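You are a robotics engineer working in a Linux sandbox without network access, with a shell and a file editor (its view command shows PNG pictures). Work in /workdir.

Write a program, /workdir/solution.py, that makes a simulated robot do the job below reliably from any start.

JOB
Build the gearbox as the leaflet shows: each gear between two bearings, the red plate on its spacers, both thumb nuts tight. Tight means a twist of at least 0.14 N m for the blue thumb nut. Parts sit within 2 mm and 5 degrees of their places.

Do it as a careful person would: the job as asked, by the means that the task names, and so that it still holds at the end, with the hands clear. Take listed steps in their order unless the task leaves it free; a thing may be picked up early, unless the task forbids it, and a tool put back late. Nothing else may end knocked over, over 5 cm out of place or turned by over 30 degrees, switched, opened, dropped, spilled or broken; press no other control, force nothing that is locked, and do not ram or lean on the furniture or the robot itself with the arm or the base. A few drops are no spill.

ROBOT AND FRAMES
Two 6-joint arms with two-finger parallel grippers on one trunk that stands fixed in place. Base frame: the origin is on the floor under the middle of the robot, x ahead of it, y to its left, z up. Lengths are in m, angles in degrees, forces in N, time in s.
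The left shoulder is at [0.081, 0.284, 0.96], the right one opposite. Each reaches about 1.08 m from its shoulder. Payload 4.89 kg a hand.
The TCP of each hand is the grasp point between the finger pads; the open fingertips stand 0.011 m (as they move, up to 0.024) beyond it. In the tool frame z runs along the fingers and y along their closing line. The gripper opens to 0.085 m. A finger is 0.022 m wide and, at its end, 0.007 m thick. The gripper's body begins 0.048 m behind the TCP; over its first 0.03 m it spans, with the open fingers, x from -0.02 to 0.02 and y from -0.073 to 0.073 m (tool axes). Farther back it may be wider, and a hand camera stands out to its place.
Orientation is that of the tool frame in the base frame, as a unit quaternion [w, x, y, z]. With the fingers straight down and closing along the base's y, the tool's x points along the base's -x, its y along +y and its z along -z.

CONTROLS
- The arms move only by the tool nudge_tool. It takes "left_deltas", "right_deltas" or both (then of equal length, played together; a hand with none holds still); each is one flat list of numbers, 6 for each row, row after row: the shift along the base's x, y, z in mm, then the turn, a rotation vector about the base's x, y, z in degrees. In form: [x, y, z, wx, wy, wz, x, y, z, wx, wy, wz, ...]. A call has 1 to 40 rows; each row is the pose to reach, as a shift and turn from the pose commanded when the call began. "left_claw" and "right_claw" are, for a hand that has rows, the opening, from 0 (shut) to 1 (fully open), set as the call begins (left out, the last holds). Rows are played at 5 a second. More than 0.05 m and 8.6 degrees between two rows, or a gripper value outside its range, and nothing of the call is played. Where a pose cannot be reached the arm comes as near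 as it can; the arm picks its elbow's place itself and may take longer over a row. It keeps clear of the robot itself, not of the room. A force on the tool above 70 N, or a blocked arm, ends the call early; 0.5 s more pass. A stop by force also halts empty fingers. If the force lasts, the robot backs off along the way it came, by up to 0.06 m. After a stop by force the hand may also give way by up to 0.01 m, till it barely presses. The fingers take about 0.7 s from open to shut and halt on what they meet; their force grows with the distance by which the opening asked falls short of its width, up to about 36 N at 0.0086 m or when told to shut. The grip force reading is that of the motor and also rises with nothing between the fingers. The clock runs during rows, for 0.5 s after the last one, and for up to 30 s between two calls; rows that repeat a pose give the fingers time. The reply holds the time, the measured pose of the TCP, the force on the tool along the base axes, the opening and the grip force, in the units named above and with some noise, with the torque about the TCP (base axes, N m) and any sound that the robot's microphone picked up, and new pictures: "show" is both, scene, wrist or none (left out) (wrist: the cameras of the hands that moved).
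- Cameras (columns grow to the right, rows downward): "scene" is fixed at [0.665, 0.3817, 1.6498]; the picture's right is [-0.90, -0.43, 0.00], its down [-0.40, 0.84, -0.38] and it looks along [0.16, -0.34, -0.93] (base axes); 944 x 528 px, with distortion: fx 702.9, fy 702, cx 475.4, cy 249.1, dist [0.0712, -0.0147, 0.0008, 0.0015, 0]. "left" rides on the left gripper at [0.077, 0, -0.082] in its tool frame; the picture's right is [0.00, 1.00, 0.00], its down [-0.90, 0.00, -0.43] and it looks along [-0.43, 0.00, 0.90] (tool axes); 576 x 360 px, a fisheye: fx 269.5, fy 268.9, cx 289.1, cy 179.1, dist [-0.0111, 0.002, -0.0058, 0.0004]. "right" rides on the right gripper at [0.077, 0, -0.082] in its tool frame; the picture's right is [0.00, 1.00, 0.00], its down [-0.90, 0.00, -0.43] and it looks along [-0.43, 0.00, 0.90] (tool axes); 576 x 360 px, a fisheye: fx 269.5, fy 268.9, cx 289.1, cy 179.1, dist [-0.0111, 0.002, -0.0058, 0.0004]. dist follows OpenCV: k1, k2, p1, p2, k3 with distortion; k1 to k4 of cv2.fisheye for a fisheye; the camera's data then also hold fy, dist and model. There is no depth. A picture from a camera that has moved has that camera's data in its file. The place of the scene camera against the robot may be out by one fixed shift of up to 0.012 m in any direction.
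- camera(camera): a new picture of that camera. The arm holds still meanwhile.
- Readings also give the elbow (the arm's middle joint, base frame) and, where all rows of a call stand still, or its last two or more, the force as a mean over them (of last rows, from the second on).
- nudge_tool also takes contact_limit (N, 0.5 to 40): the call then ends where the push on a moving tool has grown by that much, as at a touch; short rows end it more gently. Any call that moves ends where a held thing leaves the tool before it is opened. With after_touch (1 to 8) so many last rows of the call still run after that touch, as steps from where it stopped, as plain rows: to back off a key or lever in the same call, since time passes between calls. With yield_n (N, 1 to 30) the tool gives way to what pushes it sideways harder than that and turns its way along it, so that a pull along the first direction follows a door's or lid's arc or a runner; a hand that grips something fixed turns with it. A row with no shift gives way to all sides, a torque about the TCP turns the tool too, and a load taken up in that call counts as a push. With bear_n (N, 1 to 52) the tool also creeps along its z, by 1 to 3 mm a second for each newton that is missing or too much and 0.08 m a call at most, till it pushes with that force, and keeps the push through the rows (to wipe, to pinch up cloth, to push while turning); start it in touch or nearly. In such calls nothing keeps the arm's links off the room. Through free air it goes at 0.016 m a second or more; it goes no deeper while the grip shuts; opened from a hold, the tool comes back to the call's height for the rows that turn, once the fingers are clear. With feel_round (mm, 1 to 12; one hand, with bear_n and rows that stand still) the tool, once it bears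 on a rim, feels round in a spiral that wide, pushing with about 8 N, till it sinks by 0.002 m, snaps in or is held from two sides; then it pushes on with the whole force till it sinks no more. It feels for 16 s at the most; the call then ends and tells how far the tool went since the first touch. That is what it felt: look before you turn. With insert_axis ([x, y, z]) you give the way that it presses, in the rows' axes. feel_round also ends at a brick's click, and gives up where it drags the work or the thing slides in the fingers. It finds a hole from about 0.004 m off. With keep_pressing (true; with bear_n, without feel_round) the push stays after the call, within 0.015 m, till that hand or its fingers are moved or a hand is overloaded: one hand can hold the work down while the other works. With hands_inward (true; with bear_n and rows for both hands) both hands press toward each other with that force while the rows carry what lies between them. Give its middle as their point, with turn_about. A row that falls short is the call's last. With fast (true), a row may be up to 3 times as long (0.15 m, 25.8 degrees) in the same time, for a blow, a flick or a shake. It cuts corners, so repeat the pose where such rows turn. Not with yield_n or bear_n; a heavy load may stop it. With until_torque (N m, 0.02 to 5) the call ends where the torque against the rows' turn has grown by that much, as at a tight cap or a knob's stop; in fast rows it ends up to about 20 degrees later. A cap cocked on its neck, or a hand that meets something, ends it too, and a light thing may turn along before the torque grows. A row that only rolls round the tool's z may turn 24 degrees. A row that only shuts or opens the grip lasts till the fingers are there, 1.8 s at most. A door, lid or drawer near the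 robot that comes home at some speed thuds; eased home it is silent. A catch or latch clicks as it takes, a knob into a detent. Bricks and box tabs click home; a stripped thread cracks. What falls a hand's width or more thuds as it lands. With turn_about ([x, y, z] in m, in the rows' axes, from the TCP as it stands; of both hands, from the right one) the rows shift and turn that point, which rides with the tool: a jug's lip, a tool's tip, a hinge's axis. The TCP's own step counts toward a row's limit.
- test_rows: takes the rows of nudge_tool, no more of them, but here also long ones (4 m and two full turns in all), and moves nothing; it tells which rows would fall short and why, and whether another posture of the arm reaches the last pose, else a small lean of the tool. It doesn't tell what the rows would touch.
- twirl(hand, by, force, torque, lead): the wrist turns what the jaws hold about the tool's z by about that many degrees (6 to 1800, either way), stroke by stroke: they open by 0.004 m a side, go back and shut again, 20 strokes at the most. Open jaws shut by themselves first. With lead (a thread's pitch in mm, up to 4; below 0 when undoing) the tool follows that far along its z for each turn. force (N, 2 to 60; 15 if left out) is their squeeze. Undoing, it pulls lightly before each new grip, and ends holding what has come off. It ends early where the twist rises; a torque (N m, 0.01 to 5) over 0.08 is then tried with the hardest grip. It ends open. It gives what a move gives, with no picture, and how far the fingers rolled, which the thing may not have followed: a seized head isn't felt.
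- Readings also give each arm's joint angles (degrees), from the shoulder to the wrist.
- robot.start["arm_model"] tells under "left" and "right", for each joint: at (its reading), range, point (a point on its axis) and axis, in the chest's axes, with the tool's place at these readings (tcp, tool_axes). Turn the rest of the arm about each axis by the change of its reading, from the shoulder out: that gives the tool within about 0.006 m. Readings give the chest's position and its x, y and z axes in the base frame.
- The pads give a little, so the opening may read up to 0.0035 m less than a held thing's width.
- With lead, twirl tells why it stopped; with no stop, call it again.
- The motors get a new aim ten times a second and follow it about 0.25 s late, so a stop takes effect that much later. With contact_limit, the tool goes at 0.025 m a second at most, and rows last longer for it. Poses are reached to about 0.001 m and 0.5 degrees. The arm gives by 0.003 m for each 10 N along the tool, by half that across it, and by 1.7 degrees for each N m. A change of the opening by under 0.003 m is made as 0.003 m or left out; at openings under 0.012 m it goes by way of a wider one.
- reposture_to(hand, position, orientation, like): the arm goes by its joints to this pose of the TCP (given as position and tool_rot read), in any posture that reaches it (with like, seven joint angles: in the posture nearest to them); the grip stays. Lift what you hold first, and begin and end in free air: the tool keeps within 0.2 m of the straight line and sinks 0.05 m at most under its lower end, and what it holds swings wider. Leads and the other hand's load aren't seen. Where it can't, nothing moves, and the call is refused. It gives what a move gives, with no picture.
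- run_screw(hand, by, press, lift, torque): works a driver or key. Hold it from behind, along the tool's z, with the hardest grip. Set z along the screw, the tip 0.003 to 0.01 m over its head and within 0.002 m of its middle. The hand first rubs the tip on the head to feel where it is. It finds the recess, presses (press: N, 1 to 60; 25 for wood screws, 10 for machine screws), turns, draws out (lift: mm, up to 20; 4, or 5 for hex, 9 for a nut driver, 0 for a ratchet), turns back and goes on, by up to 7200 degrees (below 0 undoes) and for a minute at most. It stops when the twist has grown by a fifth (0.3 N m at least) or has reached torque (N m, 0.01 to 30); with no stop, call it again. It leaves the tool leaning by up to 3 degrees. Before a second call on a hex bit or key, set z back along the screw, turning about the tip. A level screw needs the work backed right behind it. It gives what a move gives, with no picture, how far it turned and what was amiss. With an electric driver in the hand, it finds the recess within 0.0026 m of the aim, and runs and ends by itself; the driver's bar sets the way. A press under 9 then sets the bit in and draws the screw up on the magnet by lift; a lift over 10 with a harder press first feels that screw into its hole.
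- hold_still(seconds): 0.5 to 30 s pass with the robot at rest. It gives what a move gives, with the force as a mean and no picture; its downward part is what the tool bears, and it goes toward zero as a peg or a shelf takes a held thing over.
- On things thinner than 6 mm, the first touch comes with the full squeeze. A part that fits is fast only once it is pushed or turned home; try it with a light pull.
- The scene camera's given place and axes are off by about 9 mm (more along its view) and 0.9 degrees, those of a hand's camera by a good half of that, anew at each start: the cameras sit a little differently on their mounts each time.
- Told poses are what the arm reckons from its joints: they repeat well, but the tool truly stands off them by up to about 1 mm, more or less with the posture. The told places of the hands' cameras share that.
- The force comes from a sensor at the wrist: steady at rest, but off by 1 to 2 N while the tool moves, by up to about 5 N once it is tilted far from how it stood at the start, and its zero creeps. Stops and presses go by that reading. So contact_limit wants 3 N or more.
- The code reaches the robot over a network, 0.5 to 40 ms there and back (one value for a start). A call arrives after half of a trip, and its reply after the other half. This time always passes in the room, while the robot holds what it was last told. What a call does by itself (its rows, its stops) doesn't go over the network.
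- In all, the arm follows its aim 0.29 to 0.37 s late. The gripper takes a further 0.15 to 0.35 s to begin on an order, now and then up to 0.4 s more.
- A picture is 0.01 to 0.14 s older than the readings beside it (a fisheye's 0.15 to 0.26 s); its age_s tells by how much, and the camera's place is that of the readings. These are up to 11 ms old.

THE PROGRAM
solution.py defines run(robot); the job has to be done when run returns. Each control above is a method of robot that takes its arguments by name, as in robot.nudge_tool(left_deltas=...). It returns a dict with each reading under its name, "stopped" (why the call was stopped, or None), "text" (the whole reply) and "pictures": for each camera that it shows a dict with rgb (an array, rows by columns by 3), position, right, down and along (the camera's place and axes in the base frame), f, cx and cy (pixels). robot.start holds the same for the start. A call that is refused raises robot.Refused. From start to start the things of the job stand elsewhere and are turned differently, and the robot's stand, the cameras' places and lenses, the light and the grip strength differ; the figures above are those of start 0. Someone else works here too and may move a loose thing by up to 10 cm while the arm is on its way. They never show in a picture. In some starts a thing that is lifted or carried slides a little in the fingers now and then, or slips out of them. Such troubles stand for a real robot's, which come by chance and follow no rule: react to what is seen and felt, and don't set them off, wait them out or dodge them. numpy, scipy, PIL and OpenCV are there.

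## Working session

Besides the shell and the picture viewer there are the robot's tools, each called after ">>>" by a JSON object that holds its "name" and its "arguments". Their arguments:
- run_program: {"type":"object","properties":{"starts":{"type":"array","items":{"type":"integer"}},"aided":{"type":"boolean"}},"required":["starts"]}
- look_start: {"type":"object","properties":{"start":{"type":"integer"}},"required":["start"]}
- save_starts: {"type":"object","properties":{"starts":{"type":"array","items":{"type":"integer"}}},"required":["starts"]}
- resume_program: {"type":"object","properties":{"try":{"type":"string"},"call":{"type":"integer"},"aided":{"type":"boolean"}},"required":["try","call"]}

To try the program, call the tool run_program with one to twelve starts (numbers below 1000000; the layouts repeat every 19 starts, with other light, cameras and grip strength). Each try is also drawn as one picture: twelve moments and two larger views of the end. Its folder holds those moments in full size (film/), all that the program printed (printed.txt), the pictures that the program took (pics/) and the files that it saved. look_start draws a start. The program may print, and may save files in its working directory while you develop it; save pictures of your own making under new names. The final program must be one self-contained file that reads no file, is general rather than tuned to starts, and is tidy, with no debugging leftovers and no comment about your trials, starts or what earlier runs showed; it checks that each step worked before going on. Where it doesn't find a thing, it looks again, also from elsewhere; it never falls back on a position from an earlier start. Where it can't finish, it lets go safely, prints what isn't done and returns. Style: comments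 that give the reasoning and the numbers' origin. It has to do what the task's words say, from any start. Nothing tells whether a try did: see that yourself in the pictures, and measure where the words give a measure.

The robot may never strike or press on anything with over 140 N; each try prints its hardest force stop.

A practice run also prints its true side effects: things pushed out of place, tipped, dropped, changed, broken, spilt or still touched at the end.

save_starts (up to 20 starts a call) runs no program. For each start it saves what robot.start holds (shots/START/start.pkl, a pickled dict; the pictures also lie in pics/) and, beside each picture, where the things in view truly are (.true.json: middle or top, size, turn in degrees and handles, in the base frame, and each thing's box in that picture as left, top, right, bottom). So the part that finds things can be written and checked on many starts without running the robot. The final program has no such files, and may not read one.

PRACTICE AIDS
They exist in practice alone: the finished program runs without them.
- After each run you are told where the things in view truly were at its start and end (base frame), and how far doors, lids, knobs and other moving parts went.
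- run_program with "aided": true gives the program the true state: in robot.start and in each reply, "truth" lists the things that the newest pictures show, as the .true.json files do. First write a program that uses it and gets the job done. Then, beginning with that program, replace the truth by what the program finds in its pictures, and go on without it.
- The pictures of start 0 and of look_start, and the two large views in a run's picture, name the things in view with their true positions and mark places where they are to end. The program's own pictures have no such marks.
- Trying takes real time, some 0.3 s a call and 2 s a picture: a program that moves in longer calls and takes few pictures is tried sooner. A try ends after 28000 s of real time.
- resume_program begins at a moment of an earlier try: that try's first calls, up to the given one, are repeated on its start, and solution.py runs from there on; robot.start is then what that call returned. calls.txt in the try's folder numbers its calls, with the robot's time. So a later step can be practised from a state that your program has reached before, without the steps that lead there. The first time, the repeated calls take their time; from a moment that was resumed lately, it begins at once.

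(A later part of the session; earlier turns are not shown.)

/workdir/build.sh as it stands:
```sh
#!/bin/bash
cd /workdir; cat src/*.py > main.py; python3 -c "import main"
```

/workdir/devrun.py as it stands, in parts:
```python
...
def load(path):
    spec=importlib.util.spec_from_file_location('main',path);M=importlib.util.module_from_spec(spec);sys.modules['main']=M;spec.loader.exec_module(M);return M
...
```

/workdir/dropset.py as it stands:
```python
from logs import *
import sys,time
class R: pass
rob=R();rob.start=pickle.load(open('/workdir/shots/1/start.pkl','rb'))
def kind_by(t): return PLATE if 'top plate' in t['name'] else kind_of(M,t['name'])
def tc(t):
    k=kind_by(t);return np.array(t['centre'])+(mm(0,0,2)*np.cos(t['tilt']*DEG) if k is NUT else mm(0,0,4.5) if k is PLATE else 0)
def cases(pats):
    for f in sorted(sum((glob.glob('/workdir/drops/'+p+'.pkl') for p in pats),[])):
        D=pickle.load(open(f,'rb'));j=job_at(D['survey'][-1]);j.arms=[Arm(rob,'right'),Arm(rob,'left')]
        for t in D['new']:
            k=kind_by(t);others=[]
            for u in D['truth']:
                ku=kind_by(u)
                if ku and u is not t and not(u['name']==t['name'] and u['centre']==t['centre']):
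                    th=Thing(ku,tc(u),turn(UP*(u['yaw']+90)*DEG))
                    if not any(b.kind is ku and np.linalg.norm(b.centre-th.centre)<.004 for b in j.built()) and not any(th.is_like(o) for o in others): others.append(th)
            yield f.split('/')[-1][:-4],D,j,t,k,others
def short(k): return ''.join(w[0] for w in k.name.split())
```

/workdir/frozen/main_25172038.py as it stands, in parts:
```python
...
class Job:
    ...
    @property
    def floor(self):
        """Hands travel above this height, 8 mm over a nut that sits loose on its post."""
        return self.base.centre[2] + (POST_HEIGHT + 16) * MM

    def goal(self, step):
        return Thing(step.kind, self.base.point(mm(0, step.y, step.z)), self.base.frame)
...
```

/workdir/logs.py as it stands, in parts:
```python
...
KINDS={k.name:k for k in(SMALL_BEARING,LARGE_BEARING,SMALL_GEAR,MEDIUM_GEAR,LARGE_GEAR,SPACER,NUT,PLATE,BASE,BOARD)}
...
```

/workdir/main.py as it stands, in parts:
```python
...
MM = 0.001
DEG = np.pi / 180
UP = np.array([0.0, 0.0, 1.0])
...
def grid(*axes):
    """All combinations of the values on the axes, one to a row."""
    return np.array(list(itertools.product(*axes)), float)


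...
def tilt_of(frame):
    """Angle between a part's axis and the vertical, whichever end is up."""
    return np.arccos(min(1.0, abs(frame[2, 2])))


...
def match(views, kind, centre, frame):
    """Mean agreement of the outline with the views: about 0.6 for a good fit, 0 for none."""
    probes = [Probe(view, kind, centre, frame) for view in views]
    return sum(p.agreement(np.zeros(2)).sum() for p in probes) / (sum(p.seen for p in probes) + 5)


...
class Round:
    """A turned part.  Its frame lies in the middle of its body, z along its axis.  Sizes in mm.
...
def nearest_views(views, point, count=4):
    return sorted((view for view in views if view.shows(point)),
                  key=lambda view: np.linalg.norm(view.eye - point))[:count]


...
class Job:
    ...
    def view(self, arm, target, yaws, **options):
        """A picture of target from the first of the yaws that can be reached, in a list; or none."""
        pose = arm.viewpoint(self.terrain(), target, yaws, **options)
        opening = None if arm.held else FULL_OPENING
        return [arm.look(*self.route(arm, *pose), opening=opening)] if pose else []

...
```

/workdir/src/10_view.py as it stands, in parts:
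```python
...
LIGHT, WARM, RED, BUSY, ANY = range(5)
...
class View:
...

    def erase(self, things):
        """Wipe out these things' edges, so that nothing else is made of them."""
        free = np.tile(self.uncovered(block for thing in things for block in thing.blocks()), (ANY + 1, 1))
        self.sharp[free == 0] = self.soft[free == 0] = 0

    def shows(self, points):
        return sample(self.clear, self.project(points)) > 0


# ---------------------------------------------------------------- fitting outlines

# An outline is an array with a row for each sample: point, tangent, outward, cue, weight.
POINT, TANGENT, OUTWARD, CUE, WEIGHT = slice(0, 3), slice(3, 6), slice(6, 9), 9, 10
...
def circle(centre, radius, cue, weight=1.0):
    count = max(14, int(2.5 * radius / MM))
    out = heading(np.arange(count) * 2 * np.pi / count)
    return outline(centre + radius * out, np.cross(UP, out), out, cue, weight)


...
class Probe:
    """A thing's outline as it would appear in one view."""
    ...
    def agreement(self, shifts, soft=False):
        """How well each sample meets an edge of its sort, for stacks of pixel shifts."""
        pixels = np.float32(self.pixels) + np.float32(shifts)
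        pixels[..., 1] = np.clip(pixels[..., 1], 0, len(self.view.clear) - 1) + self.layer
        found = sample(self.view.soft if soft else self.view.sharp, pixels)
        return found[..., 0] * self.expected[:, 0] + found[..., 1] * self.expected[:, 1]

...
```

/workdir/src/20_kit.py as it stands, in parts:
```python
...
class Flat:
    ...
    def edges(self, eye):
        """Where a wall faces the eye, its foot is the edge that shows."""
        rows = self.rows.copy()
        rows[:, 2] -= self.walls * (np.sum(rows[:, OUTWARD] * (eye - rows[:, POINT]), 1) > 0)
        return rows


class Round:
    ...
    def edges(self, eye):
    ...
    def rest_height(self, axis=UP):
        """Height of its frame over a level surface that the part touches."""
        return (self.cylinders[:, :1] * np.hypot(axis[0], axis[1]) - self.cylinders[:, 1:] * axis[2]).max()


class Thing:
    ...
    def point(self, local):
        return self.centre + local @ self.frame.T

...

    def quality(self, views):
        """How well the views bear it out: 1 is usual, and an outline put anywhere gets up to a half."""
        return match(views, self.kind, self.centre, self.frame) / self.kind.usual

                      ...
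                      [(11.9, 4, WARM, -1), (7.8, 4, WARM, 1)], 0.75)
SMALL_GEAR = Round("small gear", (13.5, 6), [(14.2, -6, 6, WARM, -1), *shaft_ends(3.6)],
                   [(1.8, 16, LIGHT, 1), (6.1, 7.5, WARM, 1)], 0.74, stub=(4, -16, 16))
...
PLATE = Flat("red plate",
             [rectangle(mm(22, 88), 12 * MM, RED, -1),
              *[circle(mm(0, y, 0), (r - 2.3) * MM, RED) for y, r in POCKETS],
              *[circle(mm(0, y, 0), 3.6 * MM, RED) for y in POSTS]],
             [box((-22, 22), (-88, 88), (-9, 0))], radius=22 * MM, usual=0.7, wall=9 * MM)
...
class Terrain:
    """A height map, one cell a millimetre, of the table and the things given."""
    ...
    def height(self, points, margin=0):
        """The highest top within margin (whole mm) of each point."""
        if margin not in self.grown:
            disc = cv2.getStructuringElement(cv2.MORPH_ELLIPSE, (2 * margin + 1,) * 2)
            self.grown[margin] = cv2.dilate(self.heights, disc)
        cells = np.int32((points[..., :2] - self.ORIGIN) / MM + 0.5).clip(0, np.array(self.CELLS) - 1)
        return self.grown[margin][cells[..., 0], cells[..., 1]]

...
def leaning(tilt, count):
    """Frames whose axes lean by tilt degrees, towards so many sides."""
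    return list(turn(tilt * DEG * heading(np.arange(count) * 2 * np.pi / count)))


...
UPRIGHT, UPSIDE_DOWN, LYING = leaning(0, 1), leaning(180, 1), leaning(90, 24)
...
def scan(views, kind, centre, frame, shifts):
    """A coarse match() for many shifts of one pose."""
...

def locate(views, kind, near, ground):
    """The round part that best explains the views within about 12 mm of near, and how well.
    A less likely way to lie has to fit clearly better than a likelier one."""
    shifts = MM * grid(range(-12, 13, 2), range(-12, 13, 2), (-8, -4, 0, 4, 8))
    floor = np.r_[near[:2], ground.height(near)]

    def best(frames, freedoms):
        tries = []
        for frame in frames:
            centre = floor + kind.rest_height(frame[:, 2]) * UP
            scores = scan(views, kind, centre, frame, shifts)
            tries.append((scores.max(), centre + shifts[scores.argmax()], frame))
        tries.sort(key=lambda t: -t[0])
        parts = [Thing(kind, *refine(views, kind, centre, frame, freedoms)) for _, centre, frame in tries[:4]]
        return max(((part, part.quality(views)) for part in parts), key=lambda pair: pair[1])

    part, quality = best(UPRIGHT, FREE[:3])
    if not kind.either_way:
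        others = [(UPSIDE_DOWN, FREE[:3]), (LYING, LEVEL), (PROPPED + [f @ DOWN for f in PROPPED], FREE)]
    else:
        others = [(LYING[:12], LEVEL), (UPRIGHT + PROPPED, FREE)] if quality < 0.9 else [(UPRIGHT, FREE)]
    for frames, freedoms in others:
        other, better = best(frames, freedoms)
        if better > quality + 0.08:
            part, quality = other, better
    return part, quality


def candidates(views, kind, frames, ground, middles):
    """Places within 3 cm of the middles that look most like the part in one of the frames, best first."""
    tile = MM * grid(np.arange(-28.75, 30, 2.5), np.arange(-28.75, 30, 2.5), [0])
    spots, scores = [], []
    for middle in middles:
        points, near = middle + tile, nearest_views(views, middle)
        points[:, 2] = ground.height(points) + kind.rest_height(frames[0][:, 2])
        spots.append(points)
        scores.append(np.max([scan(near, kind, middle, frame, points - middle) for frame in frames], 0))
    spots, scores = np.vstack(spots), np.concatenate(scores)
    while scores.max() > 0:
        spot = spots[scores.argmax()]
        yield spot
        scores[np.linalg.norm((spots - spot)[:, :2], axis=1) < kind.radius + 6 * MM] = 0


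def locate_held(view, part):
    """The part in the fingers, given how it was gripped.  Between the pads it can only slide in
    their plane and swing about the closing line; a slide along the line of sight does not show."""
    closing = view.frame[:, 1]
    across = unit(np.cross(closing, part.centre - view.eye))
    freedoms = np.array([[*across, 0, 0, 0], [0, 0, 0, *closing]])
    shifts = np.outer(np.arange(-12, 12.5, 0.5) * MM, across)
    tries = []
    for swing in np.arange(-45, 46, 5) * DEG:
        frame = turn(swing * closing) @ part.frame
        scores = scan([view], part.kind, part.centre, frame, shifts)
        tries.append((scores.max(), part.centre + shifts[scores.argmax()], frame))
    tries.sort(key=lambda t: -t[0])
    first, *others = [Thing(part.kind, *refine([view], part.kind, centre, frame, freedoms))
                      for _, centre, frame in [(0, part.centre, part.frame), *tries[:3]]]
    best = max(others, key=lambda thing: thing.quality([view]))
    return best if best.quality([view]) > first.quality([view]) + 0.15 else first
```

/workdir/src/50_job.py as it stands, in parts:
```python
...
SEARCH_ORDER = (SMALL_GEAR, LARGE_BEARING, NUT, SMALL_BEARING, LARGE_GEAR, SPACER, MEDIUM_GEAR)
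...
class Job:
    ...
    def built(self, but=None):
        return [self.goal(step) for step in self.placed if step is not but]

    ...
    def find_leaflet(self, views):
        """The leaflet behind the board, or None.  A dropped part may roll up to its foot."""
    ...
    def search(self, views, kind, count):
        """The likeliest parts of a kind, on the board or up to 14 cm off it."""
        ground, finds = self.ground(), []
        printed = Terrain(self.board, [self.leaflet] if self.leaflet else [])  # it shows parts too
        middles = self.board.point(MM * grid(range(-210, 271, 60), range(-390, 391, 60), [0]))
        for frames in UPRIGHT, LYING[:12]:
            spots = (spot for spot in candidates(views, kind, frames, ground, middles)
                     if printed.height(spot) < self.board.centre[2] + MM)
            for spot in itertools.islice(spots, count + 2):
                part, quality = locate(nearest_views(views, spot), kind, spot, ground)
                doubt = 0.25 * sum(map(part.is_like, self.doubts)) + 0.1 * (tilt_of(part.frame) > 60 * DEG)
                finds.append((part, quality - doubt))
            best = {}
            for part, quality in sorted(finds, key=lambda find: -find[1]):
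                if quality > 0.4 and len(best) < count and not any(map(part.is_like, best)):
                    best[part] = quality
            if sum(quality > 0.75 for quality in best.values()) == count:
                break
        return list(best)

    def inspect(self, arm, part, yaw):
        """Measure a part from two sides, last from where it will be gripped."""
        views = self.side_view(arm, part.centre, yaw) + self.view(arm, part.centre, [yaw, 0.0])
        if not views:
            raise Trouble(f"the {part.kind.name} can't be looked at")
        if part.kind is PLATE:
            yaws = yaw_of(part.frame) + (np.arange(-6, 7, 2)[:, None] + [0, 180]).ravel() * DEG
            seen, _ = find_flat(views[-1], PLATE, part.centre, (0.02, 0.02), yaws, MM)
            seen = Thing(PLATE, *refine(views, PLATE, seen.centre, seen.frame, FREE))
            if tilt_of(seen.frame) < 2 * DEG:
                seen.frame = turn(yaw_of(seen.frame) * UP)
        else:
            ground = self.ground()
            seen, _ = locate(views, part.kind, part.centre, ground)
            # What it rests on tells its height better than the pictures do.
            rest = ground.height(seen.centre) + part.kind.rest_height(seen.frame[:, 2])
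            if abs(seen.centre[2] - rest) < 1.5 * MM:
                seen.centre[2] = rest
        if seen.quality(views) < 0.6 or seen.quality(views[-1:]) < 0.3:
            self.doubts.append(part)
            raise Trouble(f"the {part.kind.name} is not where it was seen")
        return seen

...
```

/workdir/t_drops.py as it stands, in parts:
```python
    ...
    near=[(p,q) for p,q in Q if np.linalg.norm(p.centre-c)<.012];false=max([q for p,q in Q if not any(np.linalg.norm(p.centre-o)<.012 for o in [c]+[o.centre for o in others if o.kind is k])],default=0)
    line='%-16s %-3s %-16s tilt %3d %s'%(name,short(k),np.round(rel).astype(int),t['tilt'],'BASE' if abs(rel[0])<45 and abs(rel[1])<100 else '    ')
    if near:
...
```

View /workdir/v/pics.png

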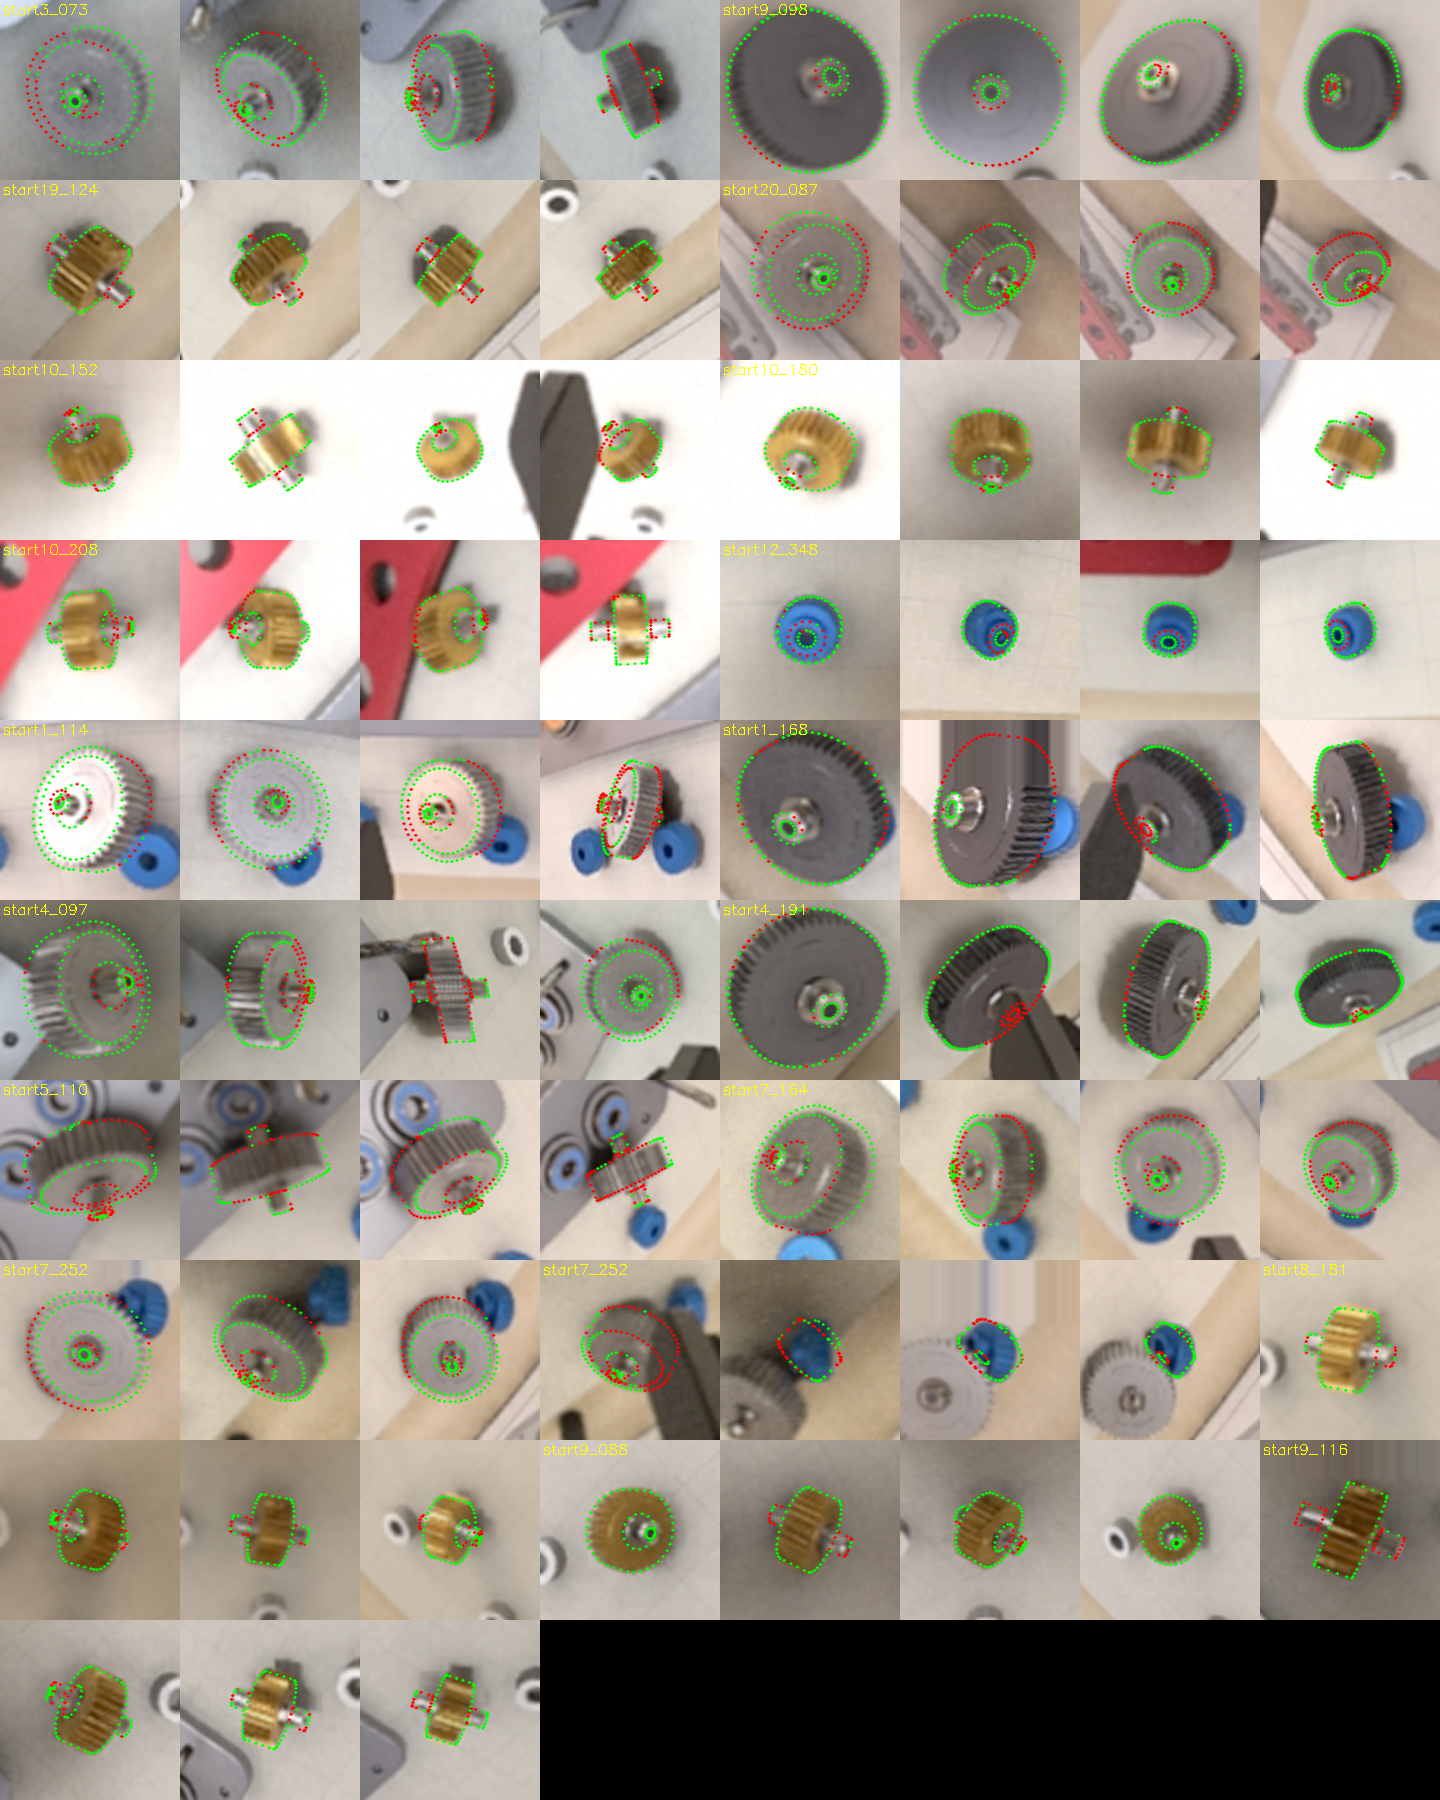

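```bash
cd /workdir && export OMP_NUM_THREADS=1 OPENBLAS_NUM_THREADS=1 && cat > t_feat.py <<'E'
from dropset import *
TP=pickle.load(open('drops_true.pkl','rb'))
CN=['LIGHT','WARM','RED','BUSY','ANY']
want=sys.argv[1]
S=[]
for name,D,j,t,k,others in cases(['*']):
    if short(k)!=want: continue
    c,f=TP[name,t['name'],tuple(t['centre'])]
    rs=sorted(D['survey'],key=lambda r:np.linalg.norm(r['place']+r['frame']@r['mount'][0]-c))[:5]
    S.append((nearest_views([view(r) for r in rs],c),c,f,tilt_of(f)>.2));K=k
def ev(rims,rings):
    k=Round('x',(K.radius/MM,K.half/MM),rims or [(1,0,.1,ANY,0)],rings,1)
    v=np.array([match(V,k,c,f) for V,c,f,_ in S]);t=np.array([s[3] for s in S])
    return v[t].mean(),v[t].min(),v[~t].mean()
rims,rings={'mg':([(r,-6,6) for r in(19,19.5,20,20.5,21,21.5)]+[(3.6,9,16),(4.1,9,16),(5.5,6,9)],[(r,6) for r in(16.5,17.5,18.5,19.5,20.3)]+[(7.3,9),(6,6),(5.5,9),(4,16),(3.5,16),(1.8,16)]),
 'sg':([(r,-6,6) for r in(13.7,14.2,14.7)]+[(3.6,9,16),(4.1,9,16),(5.5,6,9)],[(r,6) for r in(11,12,13,14)]+[(6.1,7.5),(5.5,6),(5.5,9),(4,16),(3.5,16),(1.8,16)])}[want]
for r in rims: print('rim ',r,' | '.join('%s %.2f %.2f (%.2f)'%(CN[c],*ev([(*r,c,1)],[])) for c in(0,1,3,4)))
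for r in rings: print('ring',r,' | '.join('%s %.2f %.2f (%.2f)'%(CN[c],*ev([],[(*r,c,1)])) for c in(0,1,3,4)))
E
python3 t_feat.py mg; python3 t_feat.py sg
```

```text
rim  (19, -6, 6) LIGHT 0.16 -0.11 (0.08) | WARM 0.05 -0.23 (0.15) | BUSY 0.02 -0.07 (0.06) | ANY 0.32 0.20 (0.38)
rim  (19.5, -6, 6) LIGHT 0.18 -0.06 (0.10) | WARM 0.05 -0.24 (0.14) | BUSY -0.08 -0.16 (-0.09) | ANY 0.30 0.19 (0.38)
rim  (20, -6, 6) LIGHT 0.18 -0.01 (0.09) | WARM 0.05 -0.24 (0.13) | BUSY -0.16 -0.24 (-0.23) | ANY 0.27 0.17 (0.34)
rim  (20.5, -6, 6) LIGHT 0.18 0.03 (0.08) | WARM 0.04 -0.23 (0.12) | BUSY -0.22 -0.29 (-0.33) | ANY 0.22 0.13 (0.26)
rim  (21, -6, 6) LIGHT 0.18 0.07 (0.07) | WARM 0.04 -0.21 (0.11) | BUSY -0.26 -0.31 (-0.39) | ANY 0.16 0.10 (0.15)
rim  (21.5, -6, 6) LIGHT 0.18 0.09 (0.09) | WARM 0.03 -0.20 (0.09) | BUSY -0.28 -0.35 (-0.40) | ANY 0.13 0.07 (0.06)
rim  (3.6, 9, 16) LIGHT 0.26 0.09 (0.00) | WARM 0.03 -0.26 (0.00) | BUSY -0.30 -0.42 (0.00) | ANY 0.17 0.00 (0.00)
rim  (4.1, 9, 16) LIGHT 0.23 0.07 (0.00) | WARM 0.03 -0.23 (0.00) | BUSY -0.32 -0.43 (0.00) | ANY 0.15 -0.00 (0.00)
rim  (5.5, 6, 9) LIGHT 0.07 0.00 (0.00) | WARM 0.01 -0.06 (0.00) | BUSY -0.02 -0.07 (0.00) | ANY 0.00 -0.07 (0.00)
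ring (16.5, 6) LIGHT -0.01 -0.08 (-0.02) | WARM -0.00 -0.09 (0.02) | BUSY 0.41 0.35 (0.54) | ANY 0.15 0.07 (0.13)
ring (17.5, 6) LIGHT -0.08 -0.25 (-0.15) | WARM -0.01 -0.16 (0.06) | BUSY 0.38 0.29 (0.52) | ANY 0.27 0.18 (0.29)
ring (18.5, 6) LIGHT -0.09 -0.35 (-0.19) | WARM -0.00 -0.20 (0.10) | BUSY 0.20 0.13 (0.30) | ANY 0.34 0.28 (0.42)
ring (19.5, 6) LIGHT -0.02 -0.32 (-0.17) | WARM 0.01 -0.15 (0.12) | BUSY -0.02 -0.08 (-0.05) | ANY 0.30 0.17 (0.42)
ring (20.3, 6) LIGHT 0.04 -0.22 (-0.14) | WARM 0.02 -0.13 (0.13) | BUSY -0.17 -0.26 (-0.29) | ANY 0.24 0.14 (0.32)
ring (7.3, 9) LIGHT 0.10 0.04 (0.27) | WARM -0.17 -0.24 (-0.26) | BUSY -0.26 -0.43 (-0.45) | ANY 0.05 -0.06 (0.19)
ring (6, 6) LIGHT 0.34 0.24 (0.51) | WARM -0.08 -0.27 (-0.32) | BUSY -0.33 -0.41 (-0.28) | ANY 0.20 0.13 (0.41)
ring (5.5, 9) LIGHT 0.14 -0.04 (0.36) | WARM -0.18 -0.33 (-0.37) | BUSY -0.21 -0.41 (-0.20) | ANY 0.08 -0.07 (0.26)
ring (4, 16) LIGHT -0.02 -0.17 (-0.08) | WARM -0.09 -0.18 (-0.28) | BUSY -0.26 -0.37 (-0.17) | ANY 0.08 -0.00 (0.18)
ring (3.5, 16) LIGHT 0.05 -0.05 (-0.06) | WARM -0.02 -0.11 (-0.15) | BUSY -0.25 -0.37 (-0.17) | ANY 0.07 0.01 (0.22)
ring (1.8, 16) LIGHT 0.42 0.17 (0.57) | WARM 0.24 0.15 (0.38) | BUSY -0.18 -0.25 (-0.21) | ANY 0.28 0.14 (0.42)
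rim  (13.7, -6, 6) LIGHT 0.45 0.35 (0.27) | WARM -0.69 -0.76 (-0.80) | BUSY -0.03 -0.19 (0.09) | ANY 0.34 0.22 (0.28)
rim  (14.2, -6, 6) LIGHT 0.47 0.37 (0.35) | WARM -0.70 -0.76 (-0.80) | BUSY -0.12 -0.25 (-0.03) | ANY 0.36 0.25 (0.33)
rim  (14.7, -6, 6) LIGHT 0.46 0.39 (0.37) | WARM -0.67 -0.71 (-0.76) | BUSY -0.20 -0.30 (-0.16) | ANY 0.36 0.28 (0.35)
rim  (3.6, 9, 16) LIGHT 0.23 0.08 (0.00) | WARM -0.02 -0.24 (0.00) | BUSY -0.32 -0.40 (0.00) | ANY 0.19 0.11 (0.00)
rim  (4.1, 9, 16) LIGHT 0.21 0.09 (0.01) | WARM -0.03 -0.24 (-0.03) | BUSY -0.34 -0.42 (-0.01) | ANY 0.16 0.09 (0.01)
rim  (5.5, 6, 9) LIGHT 0.16 0.04 (0.00) | WARM -0.11 -0.28 (0.00) | BUSY -0.13 -0.24 (0.00) | ANY -0.07 -0.19 (0.00)
ring (11, 6) LIGHT 0.10 0.00 (0.11) | WARM -0.12 -0.32 (-0.15) | BUSY 0.20 0.00 (0.31) | ANY 0.05 -0.02 (0.06)
ring (12, 6) LIGHT 0.11 0.00 (0.04) | WARM -0.23 -0.48 (-0.38) | BUSY 0.26 0.00 (0.47) | ANY 0.12 0.00 (0.15)
ring (13, 6) LIGHT 0.16 0.00 (-0.06) | WARM -0.32 -0.59 (-0.59) | BUSY 0.23 0.00 (0.39) | ANY 0.19 0.00 (0.28)
ring (14, 6) LIGHT 0.22 0.00 (-0.02) | WARM -0.38 -0.65 (-0.72) | BUSY 0.11 0.00 (0.11) | ANY 0.25 0.00 (0.30)
ring (6.1, 7.5) LIGHT -0.08 -0.20 (0.30) | WARM 0.35 0.00 (0.71) | BUSY -0.15 -0.30 (-0.35) | ANY -0.02 -0.16 (0.17)
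ring (5.5, 6) LIGHT 0.11 -0.05 (0.31) | WARM 0.37 0.00 (0.61) | BUSY -0.22 -0.39 (-0.30) | ANY 0.01 -0.12 (0.20)
ring (5.5, 9) LIGHT -0.10 -0.18 (0.15) | WARM 0.20 0.00 (0.65) | BUSY -0.03 -0.20 (-0.31) | ANY 0.01 -0.10 (0.13)
ring (4, 16) LIGHT 0.05 -0.26 (-0.07) | WARM 0.10 0.00 (0.29) | BUSY -0.21 -0.35 (-0.19) | ANY 0.07 0.00 (0.19)
ring (3.5, 16) LIGHT 0.11 -0.13 (-0.04) | WARM 0.11 0.00 (0.38) | BUSY -0.20 -0.34 (-0.18) | ANY 0.08 -0.00 (0.18)
ring (1.8, 16) LIGHT 0.32 0.00 (0.51) | WARM 0.14 0.00 (0.43) | BUSY -0.14 -0.24 (-0.13) | ANY 0.18 0.00 (0.40)
```

```bash
cd /workdir && export OMP_NUM_THREADS=1 OPENBLAS_NUM_THREADS=1 && cp -r src src_v1 && python3 - <<'E'
p='src/10_view.py';s=open(p).read()
a=s.index('    def erase(self');b=s.index('    def shows(self')
s=s[:a]+'''    def erase(self, things):
        """Wipe out the edges that these things account for, so that nothing else is made of them.
        Whatever lies on top of them keeps its edges."""
        free = np.ones_like(self.clear)
        for thing in things:
            probe = Probe(self, thing.kind, thing.centre, thing.frame)
            for pixel in np.int32(probe.pixels[probe.agreement(np.zeros(2), soft=True) > 0.15] + 0.5):
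                cv2.circle(free, pixel.tolist(), 3, 0, -1)
        gone = np.tile(free, (ANY + 1, 1)) == 0
        self.sharp[gone] = self.soft[gone] = 0

'''+s[b:]
open(p,'w').write(s)
p='src/20_kit.py';s=open(p).read()
s=s.replace('''def locate(views, kind, near, ground):
    """The round part that best explains the views within about 12 mm of near, and how well.
    A less likely way to lie has to fit clearly better than a likelier one."""
    shifts = MM * grid(range(-12, 13, 2), range(-12, 13, 2), (-8, -4, 0, 4, 8))
    floor = np.r_[near[:2], ground.height(near)]
''','''def locate(views, kind, floor):
    """The round part that rests within about 12 mm of floor and best explains the views, and how
    well.  A less likely way to lie has to fit clearly better than a likelier one."""
    shifts = MM * grid(range(-12, 13, 2), range(-12, 13, 2), (-8, -4, 0, 4, 8))
''')
a=s.index('def candidates(');b=s.index('def locate_held')
s=s[:a]+'''def candidates(views, kind, frames, middles, ground):
    """Where, within 3 cm of the middles, the part most seems to rest in one of the frames, best
    first.  It rests on the ground, or at the middle's own height where that is greater."""
    tile = MM * grid(np.arange(-28.75, 30, 2.5), np.arange(-28.75, 30, 2.5), [0])
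    spots, scores = [], []
    for middle in middles:
        points, near = middle + tile, nearest_views(views, middle)
        points[:, 2] = np.maximum(ground.height(points), middle[2])
        spots.append(points)
        scores.append(np.max([scan(near, kind, middle + kind.rest_height(frame[:, 2]) * UP, frame, points - middle)
                              for frame in frames], 0))
    spots, scores = np.vstack(spots), np.concatenate(scores)
    while scores.max() > 0:
        spot = spots[scores.argmax()]
        yield spot
        scores[np.linalg.norm((spots - spot)[:, :2], axis=1) < kind.radius + 6 * MM] = 0


'''+s[b:]
s=s.replace('''    def quality(self, views):''','''    def floor(self):
        """The point under a round part's middle, as low as its lowest point."""
        return self.centre - self.kind.rest_height(self.frame[:, 2]) * UP

    def quality(self, views):''')
open(p,'w').write(s)
p='src/50_job.py';s=open(p).read()
a=s.index('        ground, finds = self.ground(), []');b=s.index('                doubt = ')
s=s[:a]+'''        table = self.board.point(MM * grid(range(-210, 271, 60), range(-390, 391, 60), [-8]))
        # Dropped on the gearbox, it may be caught at any height and angle.
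        stack = self.base.point(MM * grid((-30, 30), range(-90, 91, 60), range(-4, 41, 4)))
        bare, finds = Terrain(self.board, []), []
        printed = Terrain(self.board, [self.leaflet] if self.leaflet else [])  # it shows parts too
        for frames, middles, ground in ((UPRIGHT, table, self.ground()), (LYING[:12], table, self.ground()),
                                        (UPRIGHT + leaning(40, 8) + LYING[:12:2], stack, bare)):
            spots = (spot for spot in candidates(views, kind, frames, middles, ground)
                     if printed.height(spot) < self.board.centre[2] + MM)
            for spot in itertools.islice(spots, count + 2):
                part, quality = locate(nearest_views(views, spot), kind, spot)
'''+s[b:]
s=s.replace('''            ground = self.ground()
            seen, _ = locate(views, part.kind, part.centre, ground)
            # What it rests on tells its height better than the pictures do.
            rest = ground.height(seen.centre) + part.kind.rest_height(seen.frame[:, 2])
            if abs(seen.centre[2] - rest) < 1.5 * MM:
                seen.centre[2] = rest
''','''            seen, _ = locate(views, part.kind, part.floor())
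            # What it rests on tells its height better than the pictures do.
            hover = seen.floor()[2] - self.ground().height(seen.centre)
            if abs(hover) < 1.5 * MM:
                seen.centre[2] -= hover
''')
open(p,'w').write(s)
E
./build.sh; sed -n '/def search/,/return list/p' src/50_job.py
cat > t_mg.py <<'E'
from dropset import *
import copy
want=sys.argv[1];K=KINDS[{'mg':'medium gear','sg':'small gear'}[want]]
def se(r,cue,w): return [(r,9,16,cue,w),(r,-16,-9,cue,w)]
MODELS={'mg':{
 'old':None,
 'a':Round("medium gear",(18.5,6),[(21.2,-6,6,BUSY,-1),(19.3,-6,6,ANY,1),*se(4,BUSY,-1)],[(1.8,16,LIGHT,1.5),(6,6,LIGHT,1),(6.3,6,BUSY,-1),(17,6,BUSY,1),(18.7,6,ANY,1)],.42,stub=(4,-16,16)),
 'b':Round("medium gear",(18.5,6),[(21.2,-6,6,BUSY,-1),(19.5,-6,6,ANY,.5),*se(3.8,BUSY,-1),*se(3.8,LIGHT,1)],[(1.8,16,LIGHT,2),(6,6,LIGHT,2),(6.3,6,BUSY,-1),(5.5,9,WARM,-1),(17,6,BUSY,1)],.42,stub=(4,-16,16)),
 'c':Round("medium gear",(18.5,6),[(21.2,-6,6,BUSY,-.7),(19.5,-6,6,ANY,.7),(20.3,-6,6,LIGHT,.4),*se(3.8,LIGHT,1.5)],[(1.8,16,LIGHT,2),(1.8,16,WARM,1),(6,6,LIGHT,2),(6.3,6,BUSY,-1),(17,6,BUSY,1),(18.7,6,ANY,.5)],.42,stub=(4,-16,16)),
 },'sg':{'old':None}}[want]
old=dict(K.__dict__)
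for name,D,j,t,k,others in cases(['*']):
    if k is not K: continue
    V=[view(r) for r in D['survey']];j.leaflet=j.find_leaflet(V)
    for v in V: v.erase([*j.built(),*[o for o in others if o.kind is PLATE or SEARCH_ORDER.index(o.kind)<SEARCH_ORDER.index(k)]])
    c=tc(t);line='%-16s tilt %3d'%(name,t['tilt'])
    for mn in sys.argv[2:]:
        K.__dict__.update(MODELS[mn].__dict__ if MODELS[mn] else old)
        Q=[];ol=M.locate
        def loc(*a):
            p,q=ol(*a);Q.append((p,q));return p,q
        M.locate=loc;F=j.search(V,k,1);M.locate=ol
        near=[(p,q) for p,q in Q if np.linalg.norm(p.centre-c)<.012];false=max([(q,tilt_of(p.frame)/DEG) for p,q in Q if np.linalg.norm(p.centre-c)>=.012],default=(0,0))
        if near:
            p,q=max(near,key=lambda a:a[1]);line+=' |%s %.2f e%.1f d%3d x%.2f/%2d'%(mn,q,np.linalg.norm(p.centre-c)/MM,tilt_of(p.frame)/DEG-min(t['tilt'],180-t['tilt']),*false)
        else: line+=' |%s MISSED          x%.2f/%2d'%(mn,*false)
    print(line,flush=True)
E
timeout 570 python3 t_mg.py mg old a b c
```

```text
    def search(self, views, kind, count):
        """The likeliest parts of a kind, on the board or up to 14 cm off it."""
        table = self.board.point(MM * grid(range(-210, 271, 60), range(-390, 391, 60), [-8]))
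        # Dropped on the gearbox, it may be caught at any height and angle.
        stack = self.base.point(MM * grid((-30, 30), range(-90, 91, 60), range(-4, 41, 4)))
        bare, finds = Terrain(self.board, []), []
        printed = Terrain(self.board, [self.leaflet] if self.leaflet else [])  # it shows parts too
        for frames, middles, ground in ((UPRIGHT, table, self.ground()), (LYING[:12], table, self.ground()),
                                        (UPRIGHT + leaning(40, 8) + LYING[:12:2], stack, bare)):
            spots = (spot for spot in candidates(views, kind, frames, middles, ground)
                     if printed.height(spot) < self.board.centre[2] + MM)
            for spot in itertools.islice(spots, count + 2):
                part, quality = locate(nearest_views(views, spot), kind, spot)
                doubt = 0.25 * sum(map(part.is_like, self.doubts)) + 0.1 * (tilt_of(part.frame) > 60 * DEG)
                finds.append((part, quality - doubt))
            best = {}
            for part, quality in sorted(finds, key=lambda find: -find[1]):
                if quality > 0.4 and len(best) < count and not any(map(part.is_like, best)):
                    best[part] = quality
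            if sum(quality > 0.75 for quality in best.values()) == count:
                break
        return list(best)
013_start3_073   tilt  34 |old 0.63 e2.0 d -1 x0.52/89 |a 0.84 e1.7 d  0 x0.44/89 |b 0.82 e1.8 d -1 x0.36/ 0 |c 0.77 e1.4 d  0 x0.36/ 0
024_start20_087  tilt  35 |old 0.62 e0.9 d -2 x0.59/89 |a 0.80 e0.8 d -1 x0.41/89 |b 0.77 e0.8 d -2 x0.41/27 |c 0.81 e0.4 d -2 x0.43/90
026_start1_114   tilt 146 |old 0.78 e1.2 d  0 x0.46/53 |a 0.88 e1.1 d  1 x0.38/66 |b 0.92 e1.1 d  0 x0.25/ 0 |c 0.83 e1.0 d  0 x0.48/89
026_start4_097   tilt  49 |old 0.71 e1.5 d  2 x0.70/89 |a 0.84 e1.6 d  1 x0.47/47 |b 0.88 e1.6 d  1 x0.55/53 |c 0.81 e1.9 d  0 x0.51/48
026_start5_110   tilt  49 |old MISSED          x0.70/89 |a 0.61 e1.5 d -1 x0.58/78 |b 0.52 e1.5 d -1 x0.49/90 |c 0.55 e1.3 d  0 x0.64/60
026_start7_164   tilt 146 |old 0.66 e1.1 d  0 x0.60/90 |a 0.94 e0.9 d  0 x0.43/89 |b 0.86 e0.9 d  0 x0.37/78 |c 0.90 e0.7 d  0 x0.37/89
026_start7_252   tilt  34 |old 0.67 e1.2 d  0 x0.57/89 |a 0.94 e1.3 d  1 x0.54/60 |b 0.91 e1.1 d  0 x0.48/49 |c 0.93 e1.1 d  1 x0.61/61
026_start8_140   tilt   0 |old 0.92 e0.8 d  0 x0.42/90 |a 1.11 e0.9 d  0 x0.45/58 |b 1.16 e0.9 d  0 x0.57/90 |c 1.07 e1.0 d  0 x0.65/77
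```

```bash
cd /workdir && export OMP_NUM_THREADS=1 OPENBLAS_NUM_THREADS=1 && python3 - <<'E'
s=open('t_mg.py').read()
s=s.replace("'sg':{'old':None}","""'sg':{'old':None,
 'a':Round("small gear",(13.5,6),[(14.2,-6,6,WARM,-1),*se(4,BUSY,-.5)],[(1.8,16,LIGHT,1),(6.1,7.5,WARM,1)],.74,stub=(4,-16,16)),
 'b':Round("small gear",(13.5,6),[(14.2,-6,6,WARM,-1),*se(3.8,LIGHT,.4)],[(1.8,16,LIGHT,.6),(5.8,6.5,WARM,1)],.72,stub=(4,-16,16)),
 'c':Round("small gear",(13.5,6),[(14.2,-6,6,WARM,-1),*se(4,BUSY,-.4)],[(1.8,16,LIGHT,.6),(5.8,6.5,WARM,1)],.72,stub=(4,-16,16))}""")
open('t_mg.py','w').write(s)
E
timeout 570 python3 t_mg.py sg old a b c; cat t_close.py t_home.py
```

```text
013_start10_117  tilt   0 |old 0.93 e1.7 d  0 x0.25/ 0 |a 0.94 e1.7 d  0 x0.30/89 |b 0.98 e1.8 d  0 x0.31/90 |c 0.98 e1.8 d  0 x0.30/ 0
024_start19_124  tilt  46 |old 0.63 e1.8 d  1 x0.38/35 |a 0.81 e1.8 d  2 x0.28/ 0 |b 0.81 e1.9 d  2 x0.29/ 0 |c 0.85 e1.8 d  2 x0.29/ 0
024_start25_101  tilt   0 |old 1.03 e0.4 d  0 x0.28/ 0 |a 1.03 e0.4 d  0 x0.28/ 0 |b 1.07 e0.5 d  0 x0.36/ 0 |c 1.07 e0.5 d  0 x0.36/ 0
026_start10_152  tilt  90 |old 0.69 e1.0 d  0 x0.32/90 |a 0.77 e0.9 d  0 x0.38/78 |b 0.83 e1.1 d  0 x0.37/90 |c 0.84 e1.0 d  0 x0.37/90
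026_start10_180  tilt  46 |old 0.78 e0.6 d  0 x0.30/ 0 |a 0.86 e0.5 d  3 x0.30/ 0 |b 0.87 e0.5 d  3 x0.35/ 0 |c 0.90 e0.5 d  3 x0.35/ 0
026_start10_208  tilt  90 |old 0.60 e1.0 d  0 x0.35/90 |a 0.69 e1.0 d  0 x0.37/67 |b 0.73 e1.0 d  0 x0.36/90 |c 0.73 e1.0 d  0 x0.34/89
026_start11_111  tilt   0 |old 1.01 e0.4 d  0 x0.29/ 0 |a 1.03 e0.4 d  0 x0.29/ 0 |b 1.06 e0.5 d  0 x0.33/ 0 |c 1.06 e0.5 d  0 x0.33/ 0
026_start3_138   tilt   0 |old 0.97 e1.6 d  0 x0.25/80 |a 0.96 e1.6 d  0 x0.26/90 |b 1.01 e1.6 d  0 x0.29/90 |c 1.00 e1.6 d  0 x0.28/ 0
026_start8_181   tilt  90 |old 0.72 e0.9 d  0 x0.45/10 |a 0.87 e0.8 d  0 x0.45/10 |b 0.86 e0.9 d  0 x0.37/ 0 |c 0.91 e0.8 d  0 x0.38/ 0
026_start9_088   tilt  46 |old 0.89 e1.5 d  0 x0.33/ 0 |a 0.95 e1.6 d  0 x0.33/ 0 |b 0.98 e1.5 d  0 x0.37/ 0 |c 0.99 e1.6 d  0 x0.37/ 0
026_start9_116   tilt  90 |old 0.67 e0.8 d  0 x0.41/23 |a 0.80 e1.3 d  0 x0.41/23 |b 0.82 e0.9 d  0 x0.40/ 0 |c 0.85 e1.2 d  0 x0.33/ 0
# two-view close-up accuracy on the 19-layout dataset and nut poses of run 012
import data,pickle,sys
from logs import *
MT=pickle.load(open('mounts.pkl','rb'));R={}
for k in range(19):
    T,b,V,_=data.views(k,M,MT[k]);g=Terrain(Thing(BOARD,b,np.eye(3)),[])
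    for t in T:
        kind=kind_of(M,t['name'])
        if not kind or kind.name.split()[-1][:3]+kind.name[0] not in sys.argv[1:]: continue
        vs=[v for v in V if isinstance(v.tag,tuple) and list(v.tag[1])==list(t['centre'])]
        if not vs: continue
        vs=vs if len(vs)>1 else vs+[v for v in nearest_views([v for v in V if v.hand==vs[0].hand and v not in vs],np.array(t['centre']),1)]
        p,q=locate(vs,kind,np.array(t['centre'])+[.002,-.001,0],g)
        e=(p.centre-t['centre'])/MM-(kind is NUT)*2*UP
        R.setdefault(kind.name,[]).append((*e,np.degrees(np.arccos(np.clip(p.frame[2,2] if kind is NUT else abs(p.frame[2,2]),-1,1)))-t['tilt'],q,min(p.quality([v]) for v in vs)))
for n,r in R.items():
    r=np.array(r);print(n,len(r),'mean',np.round(r.mean(0),2),'sd',np.round(r.std(0),2),'max',np.round(abs(r[:,:4]).max(0),1),'minq',np.round(r[:,4:].min(0),2))
# is_home quality where the part is there (True) or its place is empty
from logs import *
import sys
R={}
for d in sys.argv[1:]:
    for r in records(d):
        if r['tag']!='is_home' or not r['placed']: continue
        v=view(r);j=job_at(r);n=r['placed'][-1]
        for i,st in enumerate(STEPS):
            if st.kind in(SPACER,NUT) or i<n or i>n+3: continue
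            g=j.goal(st)
            if np.linalg.norm(g.centre-j.goal(STEPS[n]).centre)>.05: continue
            s=Thing(st.kind,*refine([v],st.kind,g.centre,g.frame,SLIDING));e=np.linalg.norm(s.centre-g.centre)/MM
            R.setdefault((st.kind.name,st.z,i==n),[]).append((s.quality([v]),e))
for k,r in sorted(R.items()):
    r=np.array(r);print(k,len(r),'q %.2f..%.2f'%(r[:,0].min(),r[:,0].max()),'off max %.1f'%r[:,1].max() if k[2] else '')
```

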